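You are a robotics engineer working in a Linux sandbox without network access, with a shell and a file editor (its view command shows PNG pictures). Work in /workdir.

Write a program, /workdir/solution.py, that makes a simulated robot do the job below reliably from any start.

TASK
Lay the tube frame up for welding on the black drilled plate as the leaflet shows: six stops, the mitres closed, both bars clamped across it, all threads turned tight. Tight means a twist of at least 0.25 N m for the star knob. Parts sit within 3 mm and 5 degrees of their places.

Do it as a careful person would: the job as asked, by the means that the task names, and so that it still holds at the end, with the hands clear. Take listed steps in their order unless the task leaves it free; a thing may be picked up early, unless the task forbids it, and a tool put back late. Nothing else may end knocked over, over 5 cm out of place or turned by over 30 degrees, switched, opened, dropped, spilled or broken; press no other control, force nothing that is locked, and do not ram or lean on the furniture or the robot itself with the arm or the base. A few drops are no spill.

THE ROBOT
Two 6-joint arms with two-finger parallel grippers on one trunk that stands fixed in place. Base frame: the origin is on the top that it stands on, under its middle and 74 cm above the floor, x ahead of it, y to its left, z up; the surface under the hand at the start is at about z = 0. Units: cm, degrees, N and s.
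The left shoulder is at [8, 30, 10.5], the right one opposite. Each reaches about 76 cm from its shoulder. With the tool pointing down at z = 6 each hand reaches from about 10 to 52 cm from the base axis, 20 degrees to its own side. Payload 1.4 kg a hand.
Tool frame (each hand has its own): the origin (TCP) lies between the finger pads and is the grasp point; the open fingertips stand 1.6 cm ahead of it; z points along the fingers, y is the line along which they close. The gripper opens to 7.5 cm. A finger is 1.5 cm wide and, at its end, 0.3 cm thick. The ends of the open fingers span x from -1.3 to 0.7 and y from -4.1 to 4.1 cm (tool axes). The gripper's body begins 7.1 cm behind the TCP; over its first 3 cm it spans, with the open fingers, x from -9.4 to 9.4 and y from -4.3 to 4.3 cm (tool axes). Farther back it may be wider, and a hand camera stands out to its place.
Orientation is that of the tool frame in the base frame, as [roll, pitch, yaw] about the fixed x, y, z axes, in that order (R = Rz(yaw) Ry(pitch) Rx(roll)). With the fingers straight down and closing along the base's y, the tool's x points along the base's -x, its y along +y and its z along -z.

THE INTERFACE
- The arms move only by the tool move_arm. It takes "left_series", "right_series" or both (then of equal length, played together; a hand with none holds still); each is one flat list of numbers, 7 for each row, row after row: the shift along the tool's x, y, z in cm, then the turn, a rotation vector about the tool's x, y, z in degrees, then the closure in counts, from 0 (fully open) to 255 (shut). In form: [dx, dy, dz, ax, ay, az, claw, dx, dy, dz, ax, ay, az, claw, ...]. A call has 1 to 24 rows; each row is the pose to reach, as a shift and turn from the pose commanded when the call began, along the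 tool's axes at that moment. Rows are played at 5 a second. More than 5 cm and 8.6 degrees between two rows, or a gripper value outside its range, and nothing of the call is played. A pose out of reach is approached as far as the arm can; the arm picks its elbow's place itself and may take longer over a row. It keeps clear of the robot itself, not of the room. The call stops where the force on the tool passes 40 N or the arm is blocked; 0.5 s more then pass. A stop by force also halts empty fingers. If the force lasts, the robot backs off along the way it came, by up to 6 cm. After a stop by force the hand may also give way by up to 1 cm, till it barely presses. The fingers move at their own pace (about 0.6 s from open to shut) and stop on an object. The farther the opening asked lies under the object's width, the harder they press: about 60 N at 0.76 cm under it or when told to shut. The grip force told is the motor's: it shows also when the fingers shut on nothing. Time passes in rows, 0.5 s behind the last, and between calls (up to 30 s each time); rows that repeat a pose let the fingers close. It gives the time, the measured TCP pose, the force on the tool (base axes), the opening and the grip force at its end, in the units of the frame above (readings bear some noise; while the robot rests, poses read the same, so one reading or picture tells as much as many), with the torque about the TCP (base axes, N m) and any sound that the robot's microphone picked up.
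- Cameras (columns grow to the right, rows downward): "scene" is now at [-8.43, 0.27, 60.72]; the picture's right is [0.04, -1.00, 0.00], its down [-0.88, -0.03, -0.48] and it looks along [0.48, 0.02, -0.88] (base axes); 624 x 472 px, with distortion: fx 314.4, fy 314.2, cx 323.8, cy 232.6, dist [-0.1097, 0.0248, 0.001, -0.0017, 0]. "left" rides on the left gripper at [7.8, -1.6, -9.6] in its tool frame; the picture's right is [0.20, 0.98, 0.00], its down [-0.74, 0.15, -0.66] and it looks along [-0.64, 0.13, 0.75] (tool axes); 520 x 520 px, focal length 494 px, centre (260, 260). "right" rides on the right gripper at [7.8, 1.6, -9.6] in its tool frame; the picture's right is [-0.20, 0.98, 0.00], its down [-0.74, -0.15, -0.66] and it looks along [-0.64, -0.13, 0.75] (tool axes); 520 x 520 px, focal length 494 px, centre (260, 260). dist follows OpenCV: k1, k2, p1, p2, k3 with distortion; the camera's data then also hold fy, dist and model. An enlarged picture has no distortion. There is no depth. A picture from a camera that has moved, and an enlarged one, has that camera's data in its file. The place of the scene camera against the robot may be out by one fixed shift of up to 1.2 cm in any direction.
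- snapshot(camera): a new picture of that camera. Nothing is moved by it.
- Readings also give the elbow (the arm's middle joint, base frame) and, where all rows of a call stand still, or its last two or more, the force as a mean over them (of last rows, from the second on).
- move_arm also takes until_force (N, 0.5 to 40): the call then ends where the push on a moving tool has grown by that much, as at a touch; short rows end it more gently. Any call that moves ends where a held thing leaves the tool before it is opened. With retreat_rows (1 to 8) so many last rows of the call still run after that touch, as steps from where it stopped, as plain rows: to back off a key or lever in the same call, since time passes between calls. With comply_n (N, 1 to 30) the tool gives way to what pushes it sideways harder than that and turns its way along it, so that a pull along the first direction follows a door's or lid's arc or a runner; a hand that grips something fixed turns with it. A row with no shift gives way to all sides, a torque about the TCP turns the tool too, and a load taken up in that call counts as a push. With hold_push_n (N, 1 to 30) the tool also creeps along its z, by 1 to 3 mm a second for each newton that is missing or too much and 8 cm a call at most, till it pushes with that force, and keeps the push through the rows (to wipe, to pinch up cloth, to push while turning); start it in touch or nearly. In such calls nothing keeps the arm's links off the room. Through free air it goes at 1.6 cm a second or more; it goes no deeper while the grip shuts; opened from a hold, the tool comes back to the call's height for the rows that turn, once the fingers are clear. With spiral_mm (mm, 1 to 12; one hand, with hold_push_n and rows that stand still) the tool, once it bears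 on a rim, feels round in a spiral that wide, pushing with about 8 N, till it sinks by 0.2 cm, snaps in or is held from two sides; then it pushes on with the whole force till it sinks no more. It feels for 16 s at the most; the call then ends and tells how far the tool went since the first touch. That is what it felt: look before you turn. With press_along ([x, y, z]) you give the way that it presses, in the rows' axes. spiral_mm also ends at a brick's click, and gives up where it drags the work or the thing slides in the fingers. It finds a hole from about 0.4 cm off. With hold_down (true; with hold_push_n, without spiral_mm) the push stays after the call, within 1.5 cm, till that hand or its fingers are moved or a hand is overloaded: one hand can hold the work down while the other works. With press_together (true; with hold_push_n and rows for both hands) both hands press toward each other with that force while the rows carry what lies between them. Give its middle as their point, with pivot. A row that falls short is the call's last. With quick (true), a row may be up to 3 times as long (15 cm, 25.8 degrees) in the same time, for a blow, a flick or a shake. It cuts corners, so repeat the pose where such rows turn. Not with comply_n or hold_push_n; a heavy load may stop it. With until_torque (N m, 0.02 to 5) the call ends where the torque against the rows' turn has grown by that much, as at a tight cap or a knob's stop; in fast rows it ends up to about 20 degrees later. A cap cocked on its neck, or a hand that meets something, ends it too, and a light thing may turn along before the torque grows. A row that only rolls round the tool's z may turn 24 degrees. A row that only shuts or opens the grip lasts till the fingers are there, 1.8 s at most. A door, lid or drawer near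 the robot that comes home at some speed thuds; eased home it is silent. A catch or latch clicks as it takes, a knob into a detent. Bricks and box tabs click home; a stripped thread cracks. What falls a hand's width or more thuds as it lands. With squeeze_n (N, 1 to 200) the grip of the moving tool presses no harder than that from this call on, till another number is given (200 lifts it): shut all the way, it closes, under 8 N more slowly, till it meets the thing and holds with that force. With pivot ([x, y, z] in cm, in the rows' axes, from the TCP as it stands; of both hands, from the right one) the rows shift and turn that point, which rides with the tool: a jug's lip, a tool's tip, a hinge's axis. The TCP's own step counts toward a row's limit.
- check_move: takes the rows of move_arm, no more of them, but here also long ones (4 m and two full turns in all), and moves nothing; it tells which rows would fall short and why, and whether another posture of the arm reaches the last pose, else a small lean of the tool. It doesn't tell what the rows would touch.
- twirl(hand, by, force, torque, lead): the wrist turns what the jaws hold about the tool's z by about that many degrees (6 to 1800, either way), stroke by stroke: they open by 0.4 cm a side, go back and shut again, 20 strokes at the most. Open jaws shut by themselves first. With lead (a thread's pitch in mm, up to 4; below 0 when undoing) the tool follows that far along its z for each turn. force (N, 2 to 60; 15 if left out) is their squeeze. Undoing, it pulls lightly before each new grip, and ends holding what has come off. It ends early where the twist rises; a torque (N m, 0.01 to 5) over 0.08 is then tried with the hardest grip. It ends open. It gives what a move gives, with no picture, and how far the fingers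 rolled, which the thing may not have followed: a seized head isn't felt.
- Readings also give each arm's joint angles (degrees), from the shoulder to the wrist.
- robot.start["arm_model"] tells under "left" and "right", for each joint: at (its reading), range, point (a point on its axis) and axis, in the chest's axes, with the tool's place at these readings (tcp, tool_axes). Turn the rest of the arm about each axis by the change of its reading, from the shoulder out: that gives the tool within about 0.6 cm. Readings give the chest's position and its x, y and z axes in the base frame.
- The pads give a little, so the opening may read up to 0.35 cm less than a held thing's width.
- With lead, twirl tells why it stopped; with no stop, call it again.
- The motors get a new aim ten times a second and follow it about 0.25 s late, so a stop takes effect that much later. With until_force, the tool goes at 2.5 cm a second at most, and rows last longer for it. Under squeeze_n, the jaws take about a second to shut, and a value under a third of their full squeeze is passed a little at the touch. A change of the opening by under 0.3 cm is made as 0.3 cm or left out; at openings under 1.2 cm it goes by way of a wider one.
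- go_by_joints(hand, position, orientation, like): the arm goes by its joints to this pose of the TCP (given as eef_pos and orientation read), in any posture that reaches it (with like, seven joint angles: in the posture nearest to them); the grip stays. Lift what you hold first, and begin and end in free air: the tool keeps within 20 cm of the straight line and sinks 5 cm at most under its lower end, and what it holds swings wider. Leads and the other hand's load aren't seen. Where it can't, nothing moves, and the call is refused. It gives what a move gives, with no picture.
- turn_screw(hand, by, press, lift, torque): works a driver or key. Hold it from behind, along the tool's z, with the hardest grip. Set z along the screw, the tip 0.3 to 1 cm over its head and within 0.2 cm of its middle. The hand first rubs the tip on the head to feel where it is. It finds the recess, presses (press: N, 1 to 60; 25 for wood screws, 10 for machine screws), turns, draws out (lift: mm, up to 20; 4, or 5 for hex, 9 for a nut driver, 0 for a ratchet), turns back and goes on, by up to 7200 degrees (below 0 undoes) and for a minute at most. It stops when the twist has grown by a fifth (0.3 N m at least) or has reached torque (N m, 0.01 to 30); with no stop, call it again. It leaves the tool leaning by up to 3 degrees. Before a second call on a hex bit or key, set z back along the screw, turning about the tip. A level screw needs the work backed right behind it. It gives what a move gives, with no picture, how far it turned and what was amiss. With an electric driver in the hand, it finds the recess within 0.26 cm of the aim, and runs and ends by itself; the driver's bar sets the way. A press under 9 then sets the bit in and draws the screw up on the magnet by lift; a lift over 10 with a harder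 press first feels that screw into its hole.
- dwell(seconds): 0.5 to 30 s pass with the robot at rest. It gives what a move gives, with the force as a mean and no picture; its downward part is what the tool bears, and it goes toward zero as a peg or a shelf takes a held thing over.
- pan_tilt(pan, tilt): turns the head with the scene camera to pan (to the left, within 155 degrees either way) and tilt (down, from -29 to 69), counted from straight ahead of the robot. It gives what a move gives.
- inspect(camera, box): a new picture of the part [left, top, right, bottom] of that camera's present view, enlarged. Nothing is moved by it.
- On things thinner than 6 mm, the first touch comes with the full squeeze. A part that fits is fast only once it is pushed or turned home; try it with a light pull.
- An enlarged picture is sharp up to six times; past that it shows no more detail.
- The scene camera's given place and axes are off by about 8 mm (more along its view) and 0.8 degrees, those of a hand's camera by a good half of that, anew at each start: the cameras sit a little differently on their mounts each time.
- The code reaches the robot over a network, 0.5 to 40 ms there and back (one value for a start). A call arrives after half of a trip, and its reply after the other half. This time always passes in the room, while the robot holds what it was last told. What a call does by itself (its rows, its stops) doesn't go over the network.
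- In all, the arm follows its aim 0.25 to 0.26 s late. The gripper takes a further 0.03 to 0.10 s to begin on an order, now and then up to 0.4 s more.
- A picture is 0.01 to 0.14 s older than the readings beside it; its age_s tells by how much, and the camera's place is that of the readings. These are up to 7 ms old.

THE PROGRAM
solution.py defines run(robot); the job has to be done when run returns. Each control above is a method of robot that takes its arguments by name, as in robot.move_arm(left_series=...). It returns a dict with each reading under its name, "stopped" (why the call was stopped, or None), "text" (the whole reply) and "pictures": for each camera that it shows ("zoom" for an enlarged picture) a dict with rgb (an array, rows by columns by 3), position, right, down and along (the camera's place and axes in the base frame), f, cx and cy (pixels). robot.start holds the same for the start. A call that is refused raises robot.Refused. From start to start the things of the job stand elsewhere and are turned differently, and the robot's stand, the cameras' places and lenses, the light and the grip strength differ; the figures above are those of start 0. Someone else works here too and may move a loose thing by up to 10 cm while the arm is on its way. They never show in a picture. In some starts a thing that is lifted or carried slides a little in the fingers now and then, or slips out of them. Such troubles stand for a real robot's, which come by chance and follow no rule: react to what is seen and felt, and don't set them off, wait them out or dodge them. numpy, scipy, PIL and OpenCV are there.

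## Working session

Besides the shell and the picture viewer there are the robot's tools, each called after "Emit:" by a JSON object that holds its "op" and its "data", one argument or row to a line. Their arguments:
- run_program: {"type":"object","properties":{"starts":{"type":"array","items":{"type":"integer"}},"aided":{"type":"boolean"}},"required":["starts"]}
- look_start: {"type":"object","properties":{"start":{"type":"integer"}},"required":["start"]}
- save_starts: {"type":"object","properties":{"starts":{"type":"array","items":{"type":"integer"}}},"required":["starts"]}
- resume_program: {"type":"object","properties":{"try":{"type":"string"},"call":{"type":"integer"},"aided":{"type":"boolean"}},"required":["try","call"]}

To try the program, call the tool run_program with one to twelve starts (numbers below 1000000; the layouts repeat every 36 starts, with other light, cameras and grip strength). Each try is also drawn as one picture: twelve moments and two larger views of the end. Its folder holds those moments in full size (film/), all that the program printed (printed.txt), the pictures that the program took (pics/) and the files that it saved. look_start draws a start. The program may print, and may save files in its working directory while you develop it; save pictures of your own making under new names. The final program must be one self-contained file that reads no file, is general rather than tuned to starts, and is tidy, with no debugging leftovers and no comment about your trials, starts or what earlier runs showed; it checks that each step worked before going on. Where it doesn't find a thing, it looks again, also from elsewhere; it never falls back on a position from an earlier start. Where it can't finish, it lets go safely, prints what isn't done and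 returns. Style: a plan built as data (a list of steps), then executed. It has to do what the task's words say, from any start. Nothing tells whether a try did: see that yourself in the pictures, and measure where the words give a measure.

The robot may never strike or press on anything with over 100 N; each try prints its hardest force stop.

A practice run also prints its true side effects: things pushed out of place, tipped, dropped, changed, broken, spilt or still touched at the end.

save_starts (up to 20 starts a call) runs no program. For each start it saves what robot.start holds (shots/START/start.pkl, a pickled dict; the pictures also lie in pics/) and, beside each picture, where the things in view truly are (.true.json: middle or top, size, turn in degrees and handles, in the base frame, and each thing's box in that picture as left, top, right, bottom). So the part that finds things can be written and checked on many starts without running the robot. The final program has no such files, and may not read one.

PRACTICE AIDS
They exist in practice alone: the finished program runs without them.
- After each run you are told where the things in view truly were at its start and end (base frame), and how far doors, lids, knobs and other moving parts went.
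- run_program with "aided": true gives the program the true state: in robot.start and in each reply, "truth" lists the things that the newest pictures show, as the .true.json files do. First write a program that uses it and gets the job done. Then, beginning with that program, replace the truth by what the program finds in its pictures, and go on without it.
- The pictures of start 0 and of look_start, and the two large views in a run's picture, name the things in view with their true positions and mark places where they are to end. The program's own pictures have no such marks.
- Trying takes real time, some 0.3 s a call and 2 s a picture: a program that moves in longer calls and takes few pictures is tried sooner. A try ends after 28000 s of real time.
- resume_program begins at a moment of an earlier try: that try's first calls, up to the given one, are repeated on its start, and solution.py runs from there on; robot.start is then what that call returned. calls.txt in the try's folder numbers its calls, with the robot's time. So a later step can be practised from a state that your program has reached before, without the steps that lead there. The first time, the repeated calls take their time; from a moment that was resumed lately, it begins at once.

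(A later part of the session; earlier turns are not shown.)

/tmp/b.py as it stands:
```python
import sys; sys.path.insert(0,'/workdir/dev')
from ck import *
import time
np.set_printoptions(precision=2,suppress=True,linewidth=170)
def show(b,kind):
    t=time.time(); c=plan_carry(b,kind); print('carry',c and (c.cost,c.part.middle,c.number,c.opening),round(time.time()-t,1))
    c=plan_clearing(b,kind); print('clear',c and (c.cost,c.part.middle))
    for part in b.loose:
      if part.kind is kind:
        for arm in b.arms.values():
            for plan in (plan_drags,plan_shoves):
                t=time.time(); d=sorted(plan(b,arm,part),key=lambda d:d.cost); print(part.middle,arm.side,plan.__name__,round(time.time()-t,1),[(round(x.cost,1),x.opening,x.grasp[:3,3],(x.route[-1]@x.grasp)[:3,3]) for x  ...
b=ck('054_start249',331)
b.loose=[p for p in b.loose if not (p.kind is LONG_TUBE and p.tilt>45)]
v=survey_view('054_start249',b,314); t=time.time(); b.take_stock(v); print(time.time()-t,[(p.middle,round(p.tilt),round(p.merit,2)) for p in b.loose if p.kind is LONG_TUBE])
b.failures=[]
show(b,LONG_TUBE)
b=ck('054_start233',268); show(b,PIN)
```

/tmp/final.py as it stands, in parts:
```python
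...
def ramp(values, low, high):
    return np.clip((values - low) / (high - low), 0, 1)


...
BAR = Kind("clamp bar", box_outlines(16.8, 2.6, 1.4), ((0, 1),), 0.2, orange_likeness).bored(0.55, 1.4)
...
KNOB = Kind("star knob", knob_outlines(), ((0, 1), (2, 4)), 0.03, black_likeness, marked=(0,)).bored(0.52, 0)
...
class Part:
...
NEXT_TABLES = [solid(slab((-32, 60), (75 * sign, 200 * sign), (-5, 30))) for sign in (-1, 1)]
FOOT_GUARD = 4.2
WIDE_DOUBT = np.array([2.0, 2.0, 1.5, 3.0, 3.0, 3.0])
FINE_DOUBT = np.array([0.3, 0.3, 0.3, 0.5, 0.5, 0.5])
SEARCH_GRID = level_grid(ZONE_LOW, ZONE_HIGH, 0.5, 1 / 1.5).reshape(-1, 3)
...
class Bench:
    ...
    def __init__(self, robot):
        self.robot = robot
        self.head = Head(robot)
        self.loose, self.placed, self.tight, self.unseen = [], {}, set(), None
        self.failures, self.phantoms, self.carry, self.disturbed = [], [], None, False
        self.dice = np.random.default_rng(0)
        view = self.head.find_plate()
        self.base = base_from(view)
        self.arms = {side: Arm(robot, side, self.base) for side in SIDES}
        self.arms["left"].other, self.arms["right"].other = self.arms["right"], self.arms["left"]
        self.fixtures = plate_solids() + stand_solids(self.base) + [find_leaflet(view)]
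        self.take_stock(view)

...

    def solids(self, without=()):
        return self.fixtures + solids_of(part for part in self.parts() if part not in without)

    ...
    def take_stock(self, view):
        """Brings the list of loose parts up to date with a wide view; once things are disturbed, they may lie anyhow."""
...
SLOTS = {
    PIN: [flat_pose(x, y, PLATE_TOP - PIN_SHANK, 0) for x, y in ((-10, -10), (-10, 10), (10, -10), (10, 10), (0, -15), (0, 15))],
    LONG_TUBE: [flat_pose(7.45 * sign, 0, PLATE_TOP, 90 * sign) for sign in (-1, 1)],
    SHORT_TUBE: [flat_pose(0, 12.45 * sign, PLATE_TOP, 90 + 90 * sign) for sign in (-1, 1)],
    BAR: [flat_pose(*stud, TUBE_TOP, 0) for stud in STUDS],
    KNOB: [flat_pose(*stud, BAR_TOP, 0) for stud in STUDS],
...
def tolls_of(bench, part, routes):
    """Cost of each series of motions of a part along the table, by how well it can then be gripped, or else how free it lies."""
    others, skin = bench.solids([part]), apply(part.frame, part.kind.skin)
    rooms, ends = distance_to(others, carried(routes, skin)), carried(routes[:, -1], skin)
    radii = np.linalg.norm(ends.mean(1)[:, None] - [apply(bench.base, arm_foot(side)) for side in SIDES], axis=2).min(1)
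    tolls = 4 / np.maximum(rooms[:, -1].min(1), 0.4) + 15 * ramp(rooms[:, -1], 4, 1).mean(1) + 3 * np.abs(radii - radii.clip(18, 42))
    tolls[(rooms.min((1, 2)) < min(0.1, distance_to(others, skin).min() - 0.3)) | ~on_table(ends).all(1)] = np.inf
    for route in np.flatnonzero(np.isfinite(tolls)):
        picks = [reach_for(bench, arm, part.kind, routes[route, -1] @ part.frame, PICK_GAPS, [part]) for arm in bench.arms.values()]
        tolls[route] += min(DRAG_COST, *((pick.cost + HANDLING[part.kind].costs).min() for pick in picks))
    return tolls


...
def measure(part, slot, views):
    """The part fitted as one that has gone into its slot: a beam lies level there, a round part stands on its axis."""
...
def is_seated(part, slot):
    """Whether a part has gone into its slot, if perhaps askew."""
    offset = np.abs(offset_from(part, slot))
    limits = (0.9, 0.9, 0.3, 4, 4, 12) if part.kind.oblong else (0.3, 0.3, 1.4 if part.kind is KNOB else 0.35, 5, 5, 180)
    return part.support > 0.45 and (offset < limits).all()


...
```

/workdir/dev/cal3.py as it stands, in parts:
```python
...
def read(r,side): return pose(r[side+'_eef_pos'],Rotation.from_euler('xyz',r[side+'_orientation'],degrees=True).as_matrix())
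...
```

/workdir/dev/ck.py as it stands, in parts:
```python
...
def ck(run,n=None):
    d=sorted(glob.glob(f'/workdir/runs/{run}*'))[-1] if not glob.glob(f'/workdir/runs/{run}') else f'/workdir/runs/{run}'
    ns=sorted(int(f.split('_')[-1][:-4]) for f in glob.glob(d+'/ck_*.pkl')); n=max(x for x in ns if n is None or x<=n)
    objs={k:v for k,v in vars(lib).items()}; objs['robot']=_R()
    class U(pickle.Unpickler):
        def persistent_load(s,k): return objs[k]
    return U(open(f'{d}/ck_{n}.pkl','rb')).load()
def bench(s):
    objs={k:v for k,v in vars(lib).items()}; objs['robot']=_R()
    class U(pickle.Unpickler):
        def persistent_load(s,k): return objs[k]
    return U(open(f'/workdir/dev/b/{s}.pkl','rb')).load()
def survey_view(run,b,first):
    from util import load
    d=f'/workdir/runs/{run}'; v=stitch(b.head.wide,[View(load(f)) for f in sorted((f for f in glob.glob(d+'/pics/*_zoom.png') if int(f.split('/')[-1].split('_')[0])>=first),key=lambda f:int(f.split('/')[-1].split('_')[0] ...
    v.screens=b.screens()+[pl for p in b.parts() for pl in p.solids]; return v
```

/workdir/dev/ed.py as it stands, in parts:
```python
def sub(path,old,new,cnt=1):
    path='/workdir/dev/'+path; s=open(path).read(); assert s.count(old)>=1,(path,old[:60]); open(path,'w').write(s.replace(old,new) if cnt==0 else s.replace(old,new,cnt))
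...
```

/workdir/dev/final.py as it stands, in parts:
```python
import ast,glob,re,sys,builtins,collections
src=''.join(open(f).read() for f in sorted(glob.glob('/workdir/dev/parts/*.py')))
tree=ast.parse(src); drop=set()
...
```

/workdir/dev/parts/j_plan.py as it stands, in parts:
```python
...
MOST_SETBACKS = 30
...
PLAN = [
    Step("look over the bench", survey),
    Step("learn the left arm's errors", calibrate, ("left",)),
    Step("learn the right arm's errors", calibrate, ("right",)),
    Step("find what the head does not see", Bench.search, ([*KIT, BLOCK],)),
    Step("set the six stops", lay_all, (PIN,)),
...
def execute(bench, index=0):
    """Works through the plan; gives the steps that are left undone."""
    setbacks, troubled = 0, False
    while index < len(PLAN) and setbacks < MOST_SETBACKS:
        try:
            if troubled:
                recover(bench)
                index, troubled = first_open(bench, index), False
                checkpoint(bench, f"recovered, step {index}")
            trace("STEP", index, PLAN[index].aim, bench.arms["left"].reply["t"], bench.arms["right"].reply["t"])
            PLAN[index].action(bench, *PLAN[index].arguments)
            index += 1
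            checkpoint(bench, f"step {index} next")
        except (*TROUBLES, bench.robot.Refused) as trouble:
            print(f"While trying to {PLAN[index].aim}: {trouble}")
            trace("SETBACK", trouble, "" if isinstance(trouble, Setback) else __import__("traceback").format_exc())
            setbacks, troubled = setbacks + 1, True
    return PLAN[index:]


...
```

```bash
cd /workdir/dev; cat > /tmp/e9.py <<'EOF'
import sys; sys.path.insert(0,'/workdir/dev')
from ed import *
sub('parts/g_room.py','''        self.dice = np.random.default_rng(0)
''','''        self.dice, self.headway = np.random.default_rng(0), {}
''')
sub('parts/g_room.py','''    def solids(self, without=()):
''','''    def is_stuck(self):
        """Whether it is long since the work last got further than ever before."""
        now = max(arm.reply["t"] for arm in self.arms.values())
        self.headway.setdefault(len(self.placed) + len(self.tight), now)
        return now - self.headway[max(self.headway)] > PATIENCE

    def solids(self, without=()):
''')
sub('parts/g_room.py','FOOT_GUARD = 4.2\n','FOOT_GUARD = 4.2\nPATIENCE = 1200.0\n')
sub('parts/j_plan.py','''            return
        lost =''','''            return
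        if bench.is_stuck() and attempt > 2:
            break
        lost =''')
sub('parts/j_plan.py','''    while index < len(PLAN) and setbacks < MOST_SETBACKS:''','''    while index < len(PLAN) and setbacks < MOST_SETBACKS and not (bench.is_stuck() and troubled):''')
sub('parts/h_grips.py','''    tolls = 4 / np.maximum(rooms[:, -1].min(1), 0.4) + 15 * ramp(rooms[:, -1], 4, 1).mean(1) + 3 * np.abs(radii - radii.clip(18, 42))
''','''    tolls = 4 / np.maximum(rooms[:, -1].min(1), 0.4) + 15 * ramp(rooms[:, -1], 4, 1).mean(1)
    tolls += 3 * np.abs(radii - radii.clip(18, 42))
''')
EOF
python3 /tmp/e9.py; python3 final.py; sed -n '/def __init__/,/def send/p' parts/f_arm.py | head -70; sed -n '/^def survey/,/^def true_up/p' /tmp/final.py
```

```text
unused ['run']
undefined []
long [] 2990 lines
    def __init__(self, robot, side, base):
        self.robot, self.side, self.base = robot, side, base
        self.errors, self.certainty = np.zeros(len(ERROR_SPREAD)), np.diag(ERROR_SPREAD ** -2.0)
        self.sightings, self.misfits = [], []
        self.way, self.trim, self.push = np.zeros(6), np.zeros(6), np.zeros(3)
        self.held, self.claw, self.aim, self.adrift, self.other = None, 0, None, False, None
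        self.note(robot.start)

    def note(self, reply):
        """Takes the joint angles that agree best with a reply's rounded angles and its pose."""
        self.reply, sign = reply, SIDES[self.side]
        self.opening = reply[self.side + "_opening"]
        pan, shoulder, _, elbow, wrist, swing, roll = reply[self.side + "_joint angles"]
        told = np.array([-sign * pan, shoulder, elbow, wrist, sign * (swing - 90), sign * roll])
        rotation = Rotation.from_euler("xyz", reply[self.side + "_orientation"], degrees=True).as_matrix()
        back = inverse(pose(reply[self.side + "_eef_pos"], rotation))
        misses = step_of(back @ forward(self.side, told + np.eye(7, 6, -1) * 0.01)) / np.repeat([0.012, 0.045], 3)
        slope = (misses[1:] - misses[0]).T / 0.01
        self.q = told - np.linalg.solve(slope.T @ slope + np.eye(6) / 0.035 ** 2, slope.T @ misses[0])
        return reply

    @property
    def load(self):
        """The held part's middle, and its weight together with what the room pushes back."""
        centre, mass = (self.held.middle, self.held.kind.mass) if self.held else (0 * Z, 0.0)
        return np.append(centre, mass * GRAVITY - self.push @ self.base[:3, :3])

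    @property
    def posture(self):
        """The readings without the play that the joints have taken up."""
        return self.q - (PLAY + self.errors[24:]) * self.way

    def foot(self, errors):
        return self.base @ nudge_about(pose(arm_foot(self.side)), errors)

    def bend(self, q, way, load, errors):
        """What the joints truly stand beyond their readings."""
        return errors[6:12] + (GIVE + errors[18:24]) * joint_loads(self.side, q, load) - (PLAY + errors[24:]) * way

    def true_links(self, q):
        return [self.foot(self.errors) @ frame
                for frame in links(self.side, q + self.bend(q, self.way, self.load, self.errors))]

    def camera_at(self, q, way, load, errors):
        tool = self.foot(errors) @ forward(self.side, q + self.bend(q, way, load, errors))
        return tool @ camera_seat(self.side) @ nudge(errors[12:18])

    @property
    def tool(self):
        return self.true_links(self.q)[-1]

    @property
    def camera(self):
        return self.camera_at(self.q, self.way, self.load, self.errors)

    def joints_at(self, tools):
        """The postures at which the tool stands in these poses."""
        true = joints_for(self.side, inverse(self.foot(self.errors)) @ tools)
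        return true - self.bend(true - self.errors[6:12], 0, self.load, self.errors)

    def joints_near(self, tools, room=0.5, leans=(2, -2, 4, -4, 7, -7, 10, -10, 14, -14)):
        """The same, but where the reach ends the tool leans about its TCP, by the first angle that leaves that room."""
        postures = self.joints_at(tools)
        axes = np.cross(unit((tools[:, :3, 3] - apply(self.base, arm_foot(self.side))) * (1, 1, 0)), Z)
        for lean in leans:
            short = np.flatnonzero(joint_room(postures) < room)
            if len(short):
                leaned = tools[short]
                leaned[:, :3, :3] = Rotation.from_rotvec(axes[short] * math.radians(lean)).as_matrix() @ leaned[:, :3, :3]
                leaned = self.joints_at(leaned)
def survey(bench):
    """With both arms out of the way, checks what has been placed and finds all that lies loose."""
    bench.use(None)
    view = bench.head.panorama()
    bench.head.register(view, FINE_DOUBT)
    for key in [key for key in bench.placed if key[0] is not KNOB or key[1] not in bench.tight]:
        found = seen_from_head(bench, key)
        if is_seated(found, SLOTS[key[0]][key[1]]):
            bench.placed[key] = found
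        elif found.seen > 0.3 and not covered(bench, key[0]):
            del bench.placed[key]
    bench.take_stock(view)
    for part in [part for part in bench.loose if part.kind in SLOTS]:
        for number, slot in enumerate(SLOTS[part.kind]):
            if is_seated(part, slot):
                bench.loose.remove(part)
                bench.placed[part.kind, number] = part
    for kind in [kind for kind in SLOTS if open_slots(bench, kind)][:bench.disturbed]:
        for number, slot in open_slots(bench, kind).items():
            found = kind in bench.missing() and seen_from_head(bench, (kind, number))
            if found and is_seated(found, slot) and found.support > 0.85 and found.colour > 0.85 and found.seen > 0.3:
                bench.placed[kind, number] = found


def calibrate(bench, side):
    bench.calibrate(bench.arms[side])


def lay_all(bench, kind):
    """Brings every part of a kind into a slot, by way of a spot between where one grip cannot do it."""
    for attempt in range(4 * KIT[kind] + 20):
        if all((kind, number) in bench.placed for number in range(KIT[kind])):
            return
        if bench.is_stuck() and attempt > 2:
            break
        lost = attempt == 0 and bench.disturbed and kind in bench.missing()
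        if not bench.carry and (lost or all(bench.doubts(part) for part in bench.loose if part.kind is kind)):
            bench.search([kind])
        carry = plan_carry(bench, kind) or plan_clearing(bench, kind)
        if not carry:
            bench.disturbed = True
            drag_out(bench, kind)
            survey(bench)
            continue
        if not bench.carry:
            try:
                grip(bench, carry)
            except Barred:
                continue
            rise(carry.arm, 6.0)
        deliver(bench, carry)
        if carry.part.kind is not PIN and carry.slot[2, 2] < 0.99:
            bench.disturbed = True
            survey(bench)
    raise Setback(f"a {kind.name} does not get to its place")


def true_up(bench, kind, setter, within):
```

```bash
cd /workdir/dev; cat > /tmp/a.py <<'EOF'
exec(open('/tmp/b.py').read().split("b=ck('054_start249'")[0])
import os
z=sorted(int(f.split('_')[0]) for f in os.listdir('/workdir/runs/054_start271/pics') if f.endswith('zoom.png'))
b=ck('054_start271',745)
from util import load
starts=[n for i,n in enumerate(z[:-12]) if z[i+11]==n+11 and (i==0 or z[i-1]!=n-1)]; print(starts)
v=survey_view('054_start271',b,starts[-1])
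if sys.argv[1]=='1': b.loose.append(Part(BAR,SLOTS[BAR][0],support=0.85,colour=1,seen=1))
b.take_stock(v); print([(p.kind.name,p.middle,round(p.merit,2),is_seated(p,SLOTS[BAR][0])) for p in b.loose if p.kind is BAR])
p=measure(Part(BAR,SLOTS[BAR][0]),SLOTS[BAR][0],[v]); print(p.support,p.colour,p.seen)
for n in (0,1):
    p=measure(Part(KNOB,SLOTS[KNOB][n]),SLOTS[KNOB][n],[v]); print('knob absent',p.support,p.colour,p.seen)
EOF
OMP_NUM_THREADS=1 python3 /tmp/a.py 1 & OMP_NUM_THREADS=1 python3 /tmp/a.py 0; wait; rm -rf parts_bak13; cp -r parts parts_bak13; python3 final.py /workdir/solution.py; cp /workdir/solution.py /workdir/dev/final_v1.py; grep -n "trace\|checkpoint\|open(\|pickle" /workdir/solution.py; head -30 /workdir/solution.py
```

```text
[1, 25, 118, 195, 224, 682, 768, 867, 955, 1047, 1132, 1225, 1323, 1410]
[('clamp bar', array([-0.05, -5.03,  7.7 ]), np.float64(0.96), np.True_)]
0.6811594202898551 0.16666667 0.4394904458598726
knob absent 0.38333333333333336 0.15720382 0.6976744186046512
knob absent 0.3291139240506329 0.07430513 1.0
[1, 25, 118, 195, 224, 682, 768, 867, 955, 1047, 1132, 1225, 1323, 1410]
[('clamp bar', array([-0.09, -5.03,  7.72]), np.float64(0.86), np.True_)]
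0.9 0.16666667 0.06369426751592357
knob absent 0.38333333333333336 0.15720382 0.6976744186046512
knob absent 0.3291139240506329 0.07430513 1.0
unused ['run']
undefined []
long [] 2990 lines
2919:def first_open(bench, reached):
2972:                index, troubled = first_open(bench, index), False
"""Lays a mitred tube frame up for welding on the drilled plate: six stops, four tubes, two bars, two star knobs.

The scene camera finds the plate by its holes, and the parts by their colours and edges. Each arm learns its errors by
looking at the holes. Every part is then gripped, looked at in the hand, felt into its place and checked there. After a
setback the bench is looked over anew and the plan, which stands at the end of this file, goes on from the first open step.
"""
import math
import re
from contextlib import suppress
from dataclasses import dataclass, replace
from functools import cached_property, lru_cache, partial, reduce
from itertools import product

import cv2
import numpy as np
from scipy.optimize import linear_sum_assignment
from scipy.sparse.csgraph import dijkstra
from scipy.spatial import ConvexHull
from scipy.spatial.transform import Rotation

# ---------------------------------------------------------------- geometry

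X, Y, Z = np.eye(3)


def norm(vector):
    return float(np.linalg.norm(vector))


def unit(vector):
```

```bash
cd /workdir/runs; python3 - <<'EOF'
import os
d=sorted(os.listdir('.'))
for r in ('046','047','048','049','050','054'):
    print(r,sorted(int(x.split('start')[1])%36 for x in d if x.startswith(r)))
print(max(int(x.split('start')[1]) for x in d if 'start' in x))
EOF
ls /workdir/shots | sort -n | tail -3
```

```text
046 [18]
047 [18]
048 [15, 18, 21, 25, 26, 27, 29, 30, 32, 33, 34, 35]
049 [0, 1, 4, 5, 6, 7, 8, 10, 15, 16, 25, 27]
050 [0, 3, 9, 11, 14, 17, 18, 20, 22, 24, 30, 33]
054 [1, 2, 6, 7, 12, 13, 14, 17, 19, 21, 26, 33]
278
15
16
17
```

```bash
cd /workdir; ls; wc -l solution.py; cmp solution.py dev/final_v1.py && echo same; python3 -c "import ast;ast.parse(open('solution.py').read())"
```

```text
dev
pics
runs
shots
solution.py
start0
2990 solution.py
same
```

Emit:
{"op": "run_program", "data": {
  "starts": [292,296,303,311,313,316,317,319,320,323]
}}

```text
start 292: the program ran to its end; ended at 1224 s after 705 calls; force stops 0; side effects: none; picture: runs/056_start292/film.png
truly, at the start (base frame, cm): stop pin middle [23.0, -34.6, 2.7], turned -130.0 degrees; stop pin middle [42.2, -19.2, 2.7], turned -2.0 degrees; stop pin middle [21.5, -52.8, 2.7], turned 58.0 degrees; stop pin middle [38.8, -41.5, 2.7], turned -5.0 degrees; stop pin middle [12.3, -12.2, 2.7], turned 44.0 degrees; stop pin middle [17.6, -29.0, 2.7], turned -137.0 degrees; long mitred tube middle [30.9, 23.9, 1.3], turned -176.0 degrees; long mitred tube middle [41.4, 30.5, 1.3], turned -5.0 degrees; short mitred tube middle [39.6, 38.4, 1.3], turned 11.0 degrees; short mitred tube middle [38.4, 54.6, 1.3], turned 166.0 degrees; orange clamp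 bar middle [50.4, -37.7, 0.7], turned -89.0 degrees; orange clamp bar middle [27.4, -41.5, 0.7], turned -75.0 degrees; star knob middle [42.7, -26.0, 1.5], turned -143.0 degrees; star knob middle [13.4, -2.8, 1.5], turned -107.0 degrees; frame leaflet middle [65.8, 1.8, 13.3], turned -94.0 degrees
truly, at the end (base frame, cm): stop pin middle [44.5, -9.0, 5.0], turned 34.0 degrees; stop pin middle [24.5, -9.0, 5.0], turned 124.0 degrees; stop pin middle [24.5, 11.0, 5.0], turned 146.0 degrees; stop pin middle [34.5, 16.0, 5.0], turned 7.0 degrees; stop pin middle [44.5, 11.0, 5.0], turned 97.0 degrees; stop pin middle [34.5, -14.0, 5.0], turned 33.0 degrees; long mitred tube middle [42.0, 1.0, 5.8], turned 90.0 degrees; long mitred tube middle [26.9, 0.9, 5.8], turned -90.0 degrees; short mitred tube middle [34.4, -11.3, 5.8], turned 0.0 degrees; short mitred tube middle [34.4, 13.3, 5.8], turned -180.0 degrees; orange clamp bar middle [34.5, 6.0, 7.7], turned -90.0 degrees; orange clamp bar middle [34.4, -3.9, 7.7], turned -90.0 degrees; star knob middle [34.5, -4.0, 9.9], turned 24.0 degrees; star knob middle [34.5, 6.0, 9.9], turned 14.0 degrees

start 296: the program ran to its end; ended at 1389 s after 734 calls; force stops 0; side effects: none; picture: runs/056_start296/film.png
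truly, at the start (base frame, cm): stop pin middle [50.7, -11.1, 2.7], turned -103.0 degrees; stop pin middle [50.8, -19.9, 2.7], turned -45.0 degrees; stop pin middle [17.5, 14.3, 2.7], turned -24.0 degrees; stop pin middle [18.6, -3.7, 2.7], turned 132.0 degrees; stop pin middle [23.6, -35.4, 2.7], turned 117.0 degrees; long mitred tube middle [28.0, 24.0, 1.3], turned -13.0 degrees; long mitred tube middle [42.2, 31.4, 1.3], turned 0.0 degrees; short mitred tube middle [29.5, 36.1, 1.3], turned 3.0 degrees; short mitred tube middle [32.1, 48.5, 1.3], turned 175.0 degrees; orange clamp bar middle [39.2, -34.1, 0.7], turned 101.0 degrees; orange clamp bar middle [42.0, -47.7, 0.7], turned -2.0 degrees; star knob middle [44.9, -23.8, 1.5], turned 83.0 degrees; star knob middle [59.3, -35.4, 1.5], turned -74.0 degrees; frame leaflet middle [65.7, 1.5, 13.3], turned -88.0 degrees
truly, at the end (base frame, cm): stop pin middle [44.5, -9.0, 5.0], turned -29.0 degrees; stop pin middle [24.5, 11.0, 5.0], turned -14.0 degrees; stop pin middle [34.5, 16.0, 5.0], turned 8.0 degrees; stop pin middle [34.5, -14.0, 5.0], turned -164.0 degrees; stop pin middle [44.5, 11.0, 5.0], turned 167.0 degrees; stop pin middle [24.5, -9.0, 5.0], turned -124.0 degrees; long mitred tube middle [42.0, 1.0, 5.8], turned 90.0 degrees; long mitred tube middle [26.9, 1.1, 5.8], turned -90.0 degrees; short mitred tube middle [34.4, -11.3, 5.8], turned 0.0 degrees; short mitred tube middle [34.5, 13.3, 5.8], turned 180.0 degrees; orange clamp bar middle [34.4, -3.9, 7.7], turned 90.0 degrees; orange clamp bar middle [34.5, 6.0, 7.7], turned 90.0 degrees; star knob middle [34.5, -4.0, 9.9], turned -71.0 degrees; star knob middle [34.5, 6.0, 9.9], turned 139.0 degrees

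start 303: the program ran to its end; ended at 1447 s after 772 calls; force stops 0; side effects: none; picture: runs/056_start303/film.png
truly, at the start (base frame, cm): stop pin middle [20.7, 3.7, 2.7], turned 44.0 degrees; stop pin middle [44.7, 2.3, 2.7], turned -158.0 degrees; stop pin middle [14.2, 9.1, 2.7], turned -140.0 degrees; stop pin middle [17.1, -13.8, 2.7], turned 94.0 degrees; stop pin middle [20.0, -2.1, 2.7], turned 131.0 degrees; stop pin middle [36.7, 0.6, 2.7], turned 64.0 degrees; long mitred tube middle [15.5, 45.1, 1.3], turned -1.0 degrees; long mitred tube middle [33.2, 50.9, 1.3], turned -4.0 degrees; short mitred tube middle [42.1, 66.1, 1.3], turned 103.0 degrees; short mitred tube middle [26.6, 66.5, 1.3], turned -144.0 degrees; orange clamp bar middle [26.0, -22.2, 0.7], turned -10.0 degrees; orange clamp bar middle [50.6, -21.0, 0.7], turned 87.0 degrees; star knob middle [44.3, -7.5, 1.5], turned 64.0 degrees; star knob middle [52.3, -14.9, 1.5], turned -30.0 degrees; frame leaflet middle [65.2, 15.4, 13.3], turned -87.0 degrees
truly, at the end (base frame, cm): stop pin middle [44.5, 31.0, 5.0], turned 104.0 degrees; stop pin middle [24.5, 11.0, 5.0], turned -56.0 degrees; stop pin middle [24.5, 31.0, 5.0], turned -101.0 degrees; stop pin middle [34.5, 6.0, 5.0], turned 153.0 degrees; stop pin middle [44.5, 11.0, 5.0], turned -154.0 degrees; stop pin middle [34.5, 36.0, 5.0], turned 101.0 degrees; long mitred tube middle [42.1, 21.0, 5.8], turned 90.0 degrees; long mitred tube middle [26.9, 20.9, 5.8], turned -90.0 degrees; short mitred tube middle [34.4, 8.6, 5.8], turned 1.0 degrees; short mitred tube middle [34.5, 33.2, 5.8], turned -180.0 degrees; orange clamp bar middle [34.6, 26.0, 7.7], turned 90.0 degrees; orange clamp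 bar middle [34.5, 16.0, 7.7], turned -90.0 degrees; star knob middle [34.5, 16.0, 9.9], turned -142.0 degrees; star knob middle [34.5, 26.0, 9.9], turned 127.0 degrees

start 311: the program ran to its end; ended at 1532 s after 895 calls; force stops 0; side effects: none; picture: runs/056_start311/film.png
truly, at the start (base frame, cm): stop pin middle [35.4, -20.8, 2.7], turned 58.0 degrees; stop pin middle [13.2, -26.6, 2.7], turned -30.0 degrees; stop pin middle [11.3, 10.7, 2.7], turned -48.0 degrees; stop pin middle [44.9, -3.9, 2.7], turned 18.0 degrees; stop pin middle [29.6, -30.0, 2.7], turned 120.0 degrees; stop pin middle [18.7, -31.9, 2.7], turned -45.0 degrees; long mitred tube middle [27.3, 39.3, 1.3], turned 6.0 degrees; long mitred tube middle [19.5, 46.7, 1.3], turned -175.0 degrees; short mitred tube middle [27.9, 52.6, 1.3], turned -1.0 degrees; short mitred tube middle [28.6, 63.6, 1.3], turned -121.0 degrees; orange clamp bar middle [9.0, -17.6, 0.7], turned -102.0 degrees; orange clamp bar middle [56.0, -20.2, 0.7], turned -169.0 degrees; star knob middle [37.5, -6.9, 1.5], turned 84.0 degrees; star knob middle [43.5, -29.6, 1.5], turned -63.0 degrees; frame leaflet middle [53.5, 24.0, 13.3], turned -92.0 degrees
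truly, at the end (base frame, cm): stop pin middle [39.5, 26.0, 5.0], turned 44.0 degrees; stop pin middle [29.5, 1.0, 5.0], turned 118.0 degrees; stop pin middle [19.5, 26.0, 5.0], turned -34.0 degrees; stop pin middle [29.5, 31.0, 5.0], turned -28.0 degrees; stop pin middle [39.5, 6.0, 5.0], turned 164.0 degrees; stop pin middle [19.5, 6.0, 5.0], turned -124.0 degrees; long mitred tube middle [21.9, 16.0, 5.8], turned -90.0 degrees; long mitred tube middle [37.1, 15.9, 5.8], turned 90.0 degrees; short mitred tube middle [29.4, 3.7, 5.8], turned 0.0 degrees; short mitred tube middle [29.4, 28.3, 5.8], turned 180.0 degrees; orange clamp bar middle [29.4, 21.0, 7.7], turned -90.0 degrees; orange clamp bar middle [29.5, 11.0, 7.7], turned -89.0 degrees; star knob middle [29.5, 11.0, 9.9], turned -81.0 degrees; star knob middle [29.5, 21.0, 9.9], turned 31.0 degrees
While trying to set the six stops: row 1 steps farther than a row can; nothing moved
While trying to set the six stops: the right hand cannot get to a pose on its way
While trying to lay the bars across: the right arm was stopped: stopped in row 5 (right hand): the held thing left the tool; the commanded pose is now the measured one

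start 313: the program ran to its end; ended at 1544 s after 869 calls; force stops 0; side effects: none; picture: runs/056_start313/film.png
truly, at the start (base frame, cm): stop pin middle [49.0, -49.1, 2.7], turned -74.0 degrees; stop pin middle [20.6, -39.0, 2.7], turned 56.0 degrees; stop pin middle [13.7, -31.5, 2.7], turned 136.0 degrees; stop pin middle [18.1, -54.2, 2.7], turned -165.0 degrees; stop pin middle [16.2, -23.6, 2.7], turned -120.0 degrees; stop pin middle [51.8, -74.4, 2.7], turned -8.0 degrees; long mitred tube middle [25.1, -8.0, 1.3], turned 18.0 degrees; long mitred tube middle [31.3, 2.4, 1.3], turned -6.0 degrees; short mitred tube middle [20.0, 10.6, 1.3], turned -1.0 degrees; short mitred tube middle [25.3, 22.7, 1.3], turned 68.0 degrees; orange clamp bar middle [34.0, -67.6, 0.7], turned -90.0 degrees; orange clamp bar middle [32.0, -72.9, 0.7], turned -98.0 degrees; star knob middle [20.8, -80.1, 1.5], turned -145.0 degrees; star knob middle [42.2, -58.3, 1.5], turned 14.0 degrees
truly, at the end (base frame, cm): stop pin middle [24.5, -39.0, 5.0], turned 10.0 degrees; stop pin middle [34.5, -14.0, 5.0], turned 116.0 degrees; stop pin middle [44.5, -19.0, 5.0], turned 58.0 degrees; stop pin middle [34.5, -44.0, 5.0], turned 79.0 degrees; stop pin middle [44.5, -39.0, 5.0], turned 128.0 degrees; stop pin middle [24.5, -19.0, 5.0], turned 24.0 degrees; long mitred tube middle [26.9, -28.9, 5.8], turned -90.0 degrees; long mitred tube middle [42.1, -28.9, 5.8], turned 90.0 degrees; short mitred tube middle [34.5, -16.6, 5.8], turned -180.0 degrees; short mitred tube middle [34.5, -41.2, 5.8], turned 0.0 degrees; orange clamp bar middle [34.6, -34.0, 7.7], turned -90.0 degrees; orange clamp bar middle [34.4, -24.0, 7.7], turned -90.0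 degrees; star knob middle [34.5, -24.0, 9.9], turned -65.0 degrees; star knob middle [34.5, -34.0, 9.9], turned 5.0 degrees
While trying to set the six stops: a stop pin is not where it was
While trying to set the six stops: the fingers do not get round the stop pin

start 316: the program ran to its end; ended at 1619 s after 864 calls; force stops 0; side effects: none; picture: runs/056_start316/film.png
truly, at the start (base frame, cm): stop pin middle [27.1, -23.9, 2.7], turned 158.0 degrees; stop pin middle [35.0, -42.7, 1.2], turned 5.0 degrees; stop pin middle [41.7, -29.9, 2.7], turned -26.0 degrees; stop pin middle [19.6, -9.0, 2.7], turned -141.0 degrees; stop pin middle [51.1, -10.5, 2.7], turned 57.0 degrees; long mitred tube middle [37.2, 20.0, 1.3], turned 172.0 degrees; long mitred tube middle [42.5, 30.0, 1.3], turned 17.0 degrees; short mitred tube middle [17.9, 8.1, 1.3], turned -87.0 degrees; short mitred tube middle [44.3, 48.5, 1.3], turned -170.0 degrees; orange clamp bar middle [21.0, -55.2, 0.7], turned -180.0 degrees; star knob middle [51.0, -34.2, 1.5], turned -49.0 degrees; star knob middle [8.2, -7.6, 1.5], turned -65.0 degrees; frame leaflet middle [65.8, -11.3, 13.3], turned -91.0 degrees
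truly, at the end (base frame, cm): stop pin middle [34.5, -19.0, 5.0], turned -11.0 degrees; stop pin middle [24.5, 6.0, 5.0], turned 102.0 degrees; stop pin middle [24.5, -14.0, 5.0], turned 35.0 degrees; stop pin middle [34.5, 11.0, 5.0], turned -96.0 degrees; stop pin middle [44.5, -14.0, 5.0], turned 131.0 degrees; stop pin middle [44.5, 6.0, 5.0], turned 69.0 degrees; long mitred tube middle [42.0, -4.0, 5.8], turned 90.0 degrees; long mitred tube middle [26.9, -4.1, 5.8], turned -90.0 degrees; short mitred tube middle [34.5, -16.3, 5.8], turned 0.0 degrees; short mitred tube middle [34.4, 8.3, 5.8], turned -180.0 degrees; orange clamp bar middle [34.4, -8.9, 7.7], turned -90.0 degrees; orange clamp bar middle [34.4, 1.0, 7.7], turned -90.0 degrees; star knob middle [34.5, -9.0, 9.9], turned 175.0 degrees; star knob middle [34.5, 1.0, 9.9], turned -40.0 degrees
While trying to lay the long tubes: something lies under the long tube
While trying to lay the long tubes: something lies under the long tube

start 317: the program ran to its end; ended at 1330 s after 821 calls; force stops 0; side effects: none; picture: runs/056_start317/film.png
truly, at the start (base frame, cm): stop pin middle [19.9, -42.8, 2.7], turned -97.0 degrees; stop pin middle [30.0, -58.3, 2.7], turned 165.0 degrees; stop pin middle [41.3, -27.8, 2.7], turned -25.0 degrees; stop pin middle [51.5, -54.2, 2.7], turned 161.0 degrees; stop pin middle [16.1, -31.5, 2.7], turned 92.0 degrees; stop pin middle [56.5, -44.8, 2.7], turned 99.0 degrees; long mitred tube middle [41.8, 14.9, 1.3], turned 1.0 degrees; long mitred tube middle [47.3, 22.3, 1.3], turned -1.0 degrees; short mitred tube middle [22.7, 24.8, 1.3], turned -34.0 degrees; short mitred tube middle [39.5, 42.6, 1.3], turned 100.0 degrees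; orange clamp bar middle [40.1, -43.5, 0.7], turned -75.0 degrees; orange clamp bar middle [32.8, -50.3, 0.7], turned -91.0 degrees; star knob middle [17.7, -6.8, 1.5], turned -12.0 degrees; star knob middle [37.3, -58.5, 1.5], turned -73.0 degrees
truly, at the end (base frame, cm): stop pin middle [24.5, -19.0, 5.0], turned 79.0 degrees; stop pin middle [24.5, 1.0, 5.0], turned -168.0 degrees; stop pin middle [34.5, -24.0, 5.0], turned -174.0 degrees; stop pin middle [44.5, 1.0, 5.0], turned -155.0 degrees; stop pin middle [44.5, -19.0, 5.0], turned -108.0 degrees; stop pin middle [34.5, 6.0, 5.0], turned 100.0 degrees; long mitred tube middle [42.1, -9.0, 5.8], turned 90.0 degrees; long mitred tube middle [26.9, -9.1, 5.8], turned -90.0 degrees; short mitred tube middle [34.5, -21.3, 5.8], turned 0.0 degrees; short mitred tube middle [34.4, 3.3, 5.8], turned -180.0 degrees; orange clamp bar middle [34.4, -3.9, 7.7], turned -90.0 degrees; orange clamp bar middle [34.5, -14.0, 7.7], turned -90.0 degrees; star knob middle [34.5, -4.0, 9.9], turned 14.0 degrees; star knob middle [34.5, -14.0, 9.9], turned 160.0 degrees
While trying to start the star knobs: a star knob is not where it was

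start 319: the program ran to its end; ended at 1528 s after 850 calls; force stops 0; side effects: none; picture: runs/056_start319/film.png
truly, at the start (base frame, cm): stop pin middle [50.4, -32.8, 2.7], turned 164.0 degrees; stop pin middle [25.5, -46.0, 2.7], turned -69.0 degrees; stop pin middle [14.4, -12.3, 2.7], turned -106.0 degrees; stop pin middle [51.0, -10.5, 2.7], turned 80.0 degrees; stop pin middle [59.5, -38.4, 2.7], turned 116.0 degrees; stop pin middle [44.5, -43.5, 2.7], turned -150.0 degrees; long mitred tube middle [28.5, 19.5, 1.3], turned -173.0 degrees; long mitred tube middle [42.8, 28.7, 1.3], turned -9.0 degrees; short mitred tube middle [38.5, 37.4, 1.3], turned -6.0 degrees; short mitred tube middle [19.3, 49.0, 1.3], turned -35.0 degrees; orange clamp bar middle [17.3, -35.4, 0.7], turned 20.0 degrees; orange clamp bar middle [37.6, -50.8, 0.7], turned -16.0 degrees; star knob middle [46.5, -26.5, 1.5], turned -142.0 degrees; star knob middle [42.3, -34.7, 1.5], turned 126.0 degrees; frame leaflet middle [66.3, -6.8, 13.3], turned -93.0 degrees
truly, at the end (base frame, cm): stop pin middle [34.5, -19.0, 5.0], turned 31.0 degrees; stop pin middle [44.5, -14.0, 5.0], turned 66.0 degrees; stop pin middle [24.5, 6.0, 5.0], turned 157.0 degrees; stop pin middle [34.5, 11.0, 5.0], turned 96.0 degrees; stop pin middle [44.5, 6.0, 5.0], turned 131.0 degrees; stop pin middle [24.5, -14.0, 5.0], turned -84.0 degrees; long mitred tube middle [42.0, -4.0, 5.8], turned 90.0 degrees; long mitred tube middle [26.9, -3.9, 5.8], turned -90.0 degrees; short mitred tube middle [34.3, -16.4, 5.8], turned 0.0 degrees; short mitred tube middle [34.5, 8.4, 5.8], turned -180.0 degrees; orange clamp bar middle [34.5, -9.0, 7.7], turned 90.0 degrees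; orange clamp bar middle [34.6, 1.0, 7.7], turned 90.0 degrees; star knob middle [34.5, 1.0, 9.9], turned 82.0 degrees; star knob middle [34.5, -9.0, 9.9], turned -85.0 degrees
While trying to lay the short tubes: a short tube is not where it was

start 320: the program ran to its end; ended at 1256 s after 685 calls; force stops 0; side effects: none; picture: runs/056_start320/film.png
truly, at the start (base frame, cm): stop pin middle [10.3, 15.8, 2.7], turned 102.0 degrees; stop pin middle [15.8, -9.5, 2.7], turned 116.0 degrees; stop pin middle [37.7, -19.4, 2.7], turned -13.0 degrees; stop pin middle [45.3, 6.1, 2.7], turned 113.0 degrees; stop pin middle [16.7, -30.1, 2.7], turned -70.0 degrees; stop pin middle [44.2, -13.9, 2.7], turned 35.0 degrees; long mitred tube middle [34.9, 32.1, 1.3], turned 0.0 degrees; long mitred tube middle [27.9, 37.9, 1.3], turned 1.0 degrees; short mitred tube middle [30.1, 42.5, 1.3], turned 0.0 degrees; short mitred tube middle [28.2, 53.0, 1.3], turned -10.0 degrees; orange clamp bar middle [29.5, -33.9, 0.7], turned 84.0 degrees; orange clamp bar middle [34.4, -45.9, 0.7], turned 99.0 degrees; star knob middle [44.8, -23.4, 1.5], turned 109.0 degrees; star knob middle [44.7, -37.1, 1.5], turned 35.0 degrees; frame leaflet middle [59.2, 3.5, 13.3], turned -87.0 degrees
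truly, at the end (base frame, cm): stop pin middle [39.5, 16.0, 5.0], turned -3.0 degrees; stop pin middle [19.5, -4.0, 5.0], turned 169.0 degrees; stop pin middle [39.5, -4.0, 5.0], turned 57.0 degrees; stop pin middle [29.5, 21.0, 5.0], turned 37.0 degrees; stop pin middle [29.5, -9.0, 5.0], turned 109.0 degrees; stop pin middle [19.5, 16.0, 5.0], turned 95.0 degrees; long mitred tube middle [21.9, 5.9, 5.8], turned -90.0 degrees; long mitred tube middle [37.1, 5.9, 5.8], turned 90.0 degrees; short mitred tube middle [29.4, -6.4, 5.8], turned 0.0 degrees; short mitred tube middle [29.5, 18.3, 5.8], turned 180.0 degrees; orange clamp bar middle [29.4, 11.0, 7.7], turned -90.0 degrees; orange clamp bar middle [29.5, 1.0, 7.7], turned 90.0 degrees; star knob middle [29.5, 11.0, 9.9], turned 100.0 degrees; star knob middle [29.5, 1.0, 9.9], turned 90.0 degrees

start 323: the program ran to its end; ended at 1486 s after 822 calls; force stops 0; side effects: none; picture: runs/056_start323/film.png
truly, at the start (base frame, cm): stop pin middle [20.6, -4.9, 2.7], turned -48.0 degrees; stop pin middle [34.1, -30.5, 2.7], turned 72.0 degrees; stop pin middle [14.2, -4.8, 2.7], turned 98.0 degrees; stop pin middle [29.6, -30.2, 2.7], turned -77.0 degrees; stop pin middle [12.3, -19.8, 2.7], turned -123.0 degrees; stop pin middle [9.6, -11.1, 2.7], turned -70.0 degrees; long mitred tube middle [37.1, 33.8, 1.3], turned 5.0 degrees; long mitred tube middle [38.8, 39.4, 1.3], turned 0.0 degrees; short mitred tube middle [21.1, 56.6, 1.3], turned 62.0 degrees; short mitred tube middle [48.5, 54.0, 1.3], turned 141.0 degrees; orange clamp bar middle [33.4, -23.7, 0.7], turned -85.0 degrees; orange clamp bar middle [53.3, -32.3, 0.7], turned 168.0 degrees; star knob middle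 [30.9, -41.1, 1.5], turned 4.0 degrees; star knob middle [45.5, -17.2, 1.5], turned -121.0 degrees; frame leaflet middle [65.8, 9.2, 13.3], turned -95.0 degrees
truly, at the end (base frame, cm): stop pin middle [44.5, 21.0, 5.0], turned 2.0 degrees; stop pin middle [24.5, 1.0, 5.0], turned 146.0 degrees; stop pin middle [34.5, 26.0, 5.0], turned 163.0 degrees; stop pin middle [24.5, 21.0, 5.0], turned 28.0 degrees; stop pin middle [34.5, -4.0, 5.0], turned 11.0 degrees; stop pin middle [44.5, 1.0, 5.0], turned -130.0 degrees; long mitred tube middle [26.9, 10.9, 5.8], turned -90.0 degrees; long mitred tube middle [42.1, 11.1, 5.8], turned 90.0 degrees; short mitred tube middle [34.7, -1.3, 5.8], turned -1.0 degrees; short mitred tube middle [34.4, 23.4, 5.8], turned 180.0 degrees; orange clamp bar middle [34.4, 6.0, 7.7], turned -90.0 degrees; orange clamp bar middle [34.6, 16.0, 7.7], turned 90.0 degrees; star knob middle [34.5, 16.0, 9.9], turned 164.0 degrees; star knob middle [34.5, 6.0, 9.9], turned 8.0 degrees
```

View /workdir/runs/056_start311/film.png

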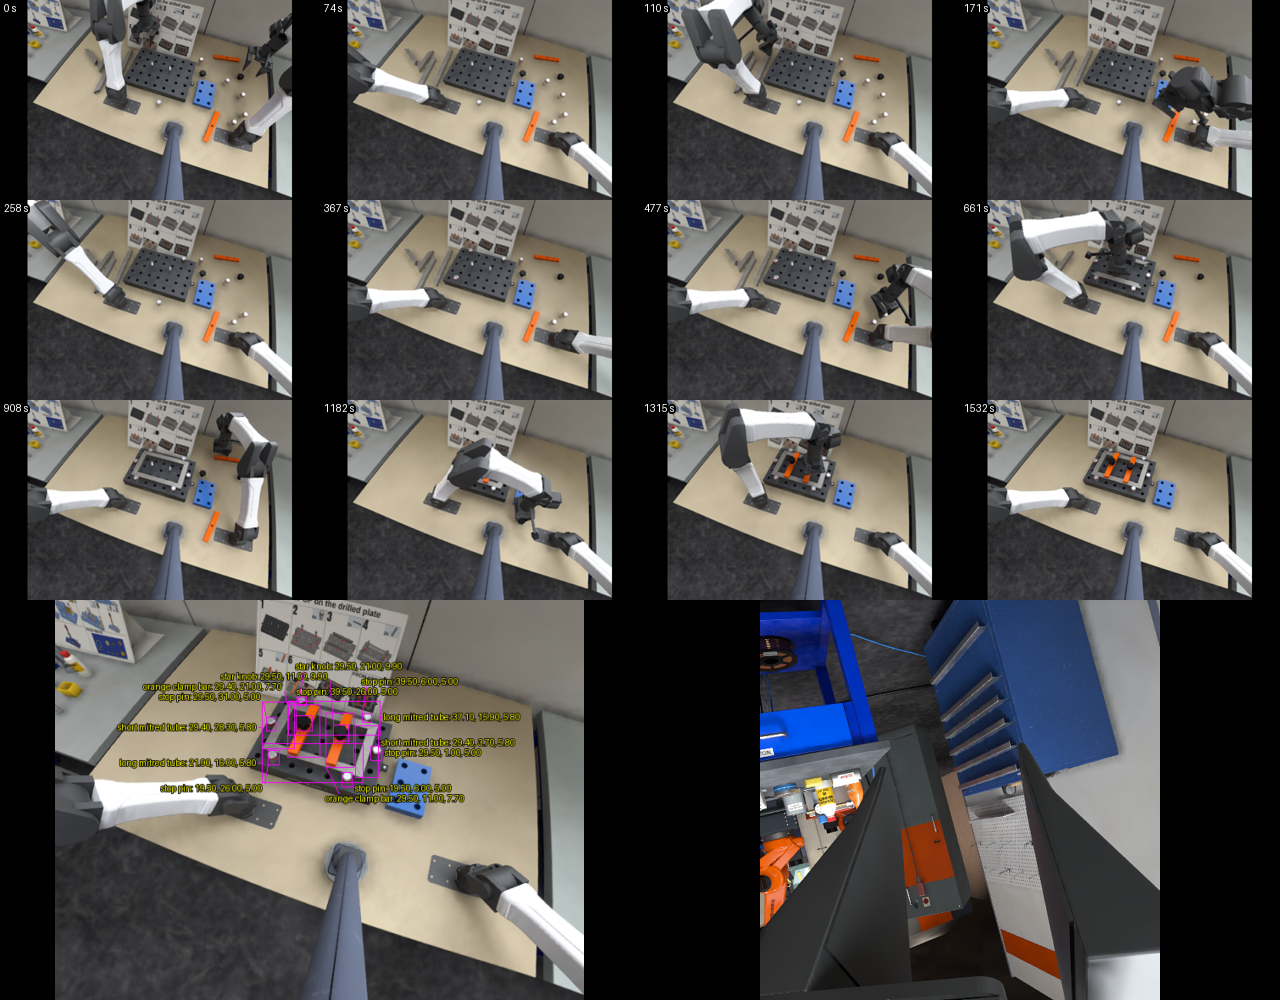

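```bash
cd /workdir/runs; ls 056_start311 056_start311/film; for s in 292 296 303 311 313 316 317 319 320 323; do echo "== $s"; cat 056_start$s/printed.txt | cut -c1-200; grep -c twirl 056_start$s/calls.txt; done; sed -n 1,5p 056_start311/calls.txt | cut -c1-300; grep -n -i "refus\|farther" 056_start311/calls.txt | cut -c1-400
```

```text
056_start311:
calls.txt
film
film.png
pics
printed.txt
solution.py

056_start311/film:
00_0s.png
01_74s.png
02_110s.png
03_171s.png
04_258s.png
05_367s.png
06_477s.png
07_661s.png
08_908s.png
09_1182s.png
10_1315s.png
11_1532s.png
== 292
0
== 296
0
== 303
0
== 311
While trying to set the six stops: row 1 steps farther than a row can; nothing moved
While trying to set the six stops: the right hand cannot get to a pose on its way
While trying to lay the bars across: the right arm was stopped: stopped in row 5 (right hand): the held thing left the tool; the commanded pose is now the measured one
0
== 313
While trying to set the six stops: a stop pin is not where it was
While trying to set the six stops: the fingers do not get round the stop pin
0
== 316
While trying to lay the long tubes: something lies under the long tube
While trying to lay the long tubes: something lies under the long tube
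0
== 317
While trying to start the star knobs: a star knob is not where it was
0
== 319
While trying to lay the short tubes: a short tube is not where it was
0
== 320
0
== 323
0
1 0.1 s inspect
2 0.1 s inspect
3 0.2 s inspect
4 0.2 s inspect
5 0.2 s inspect
```

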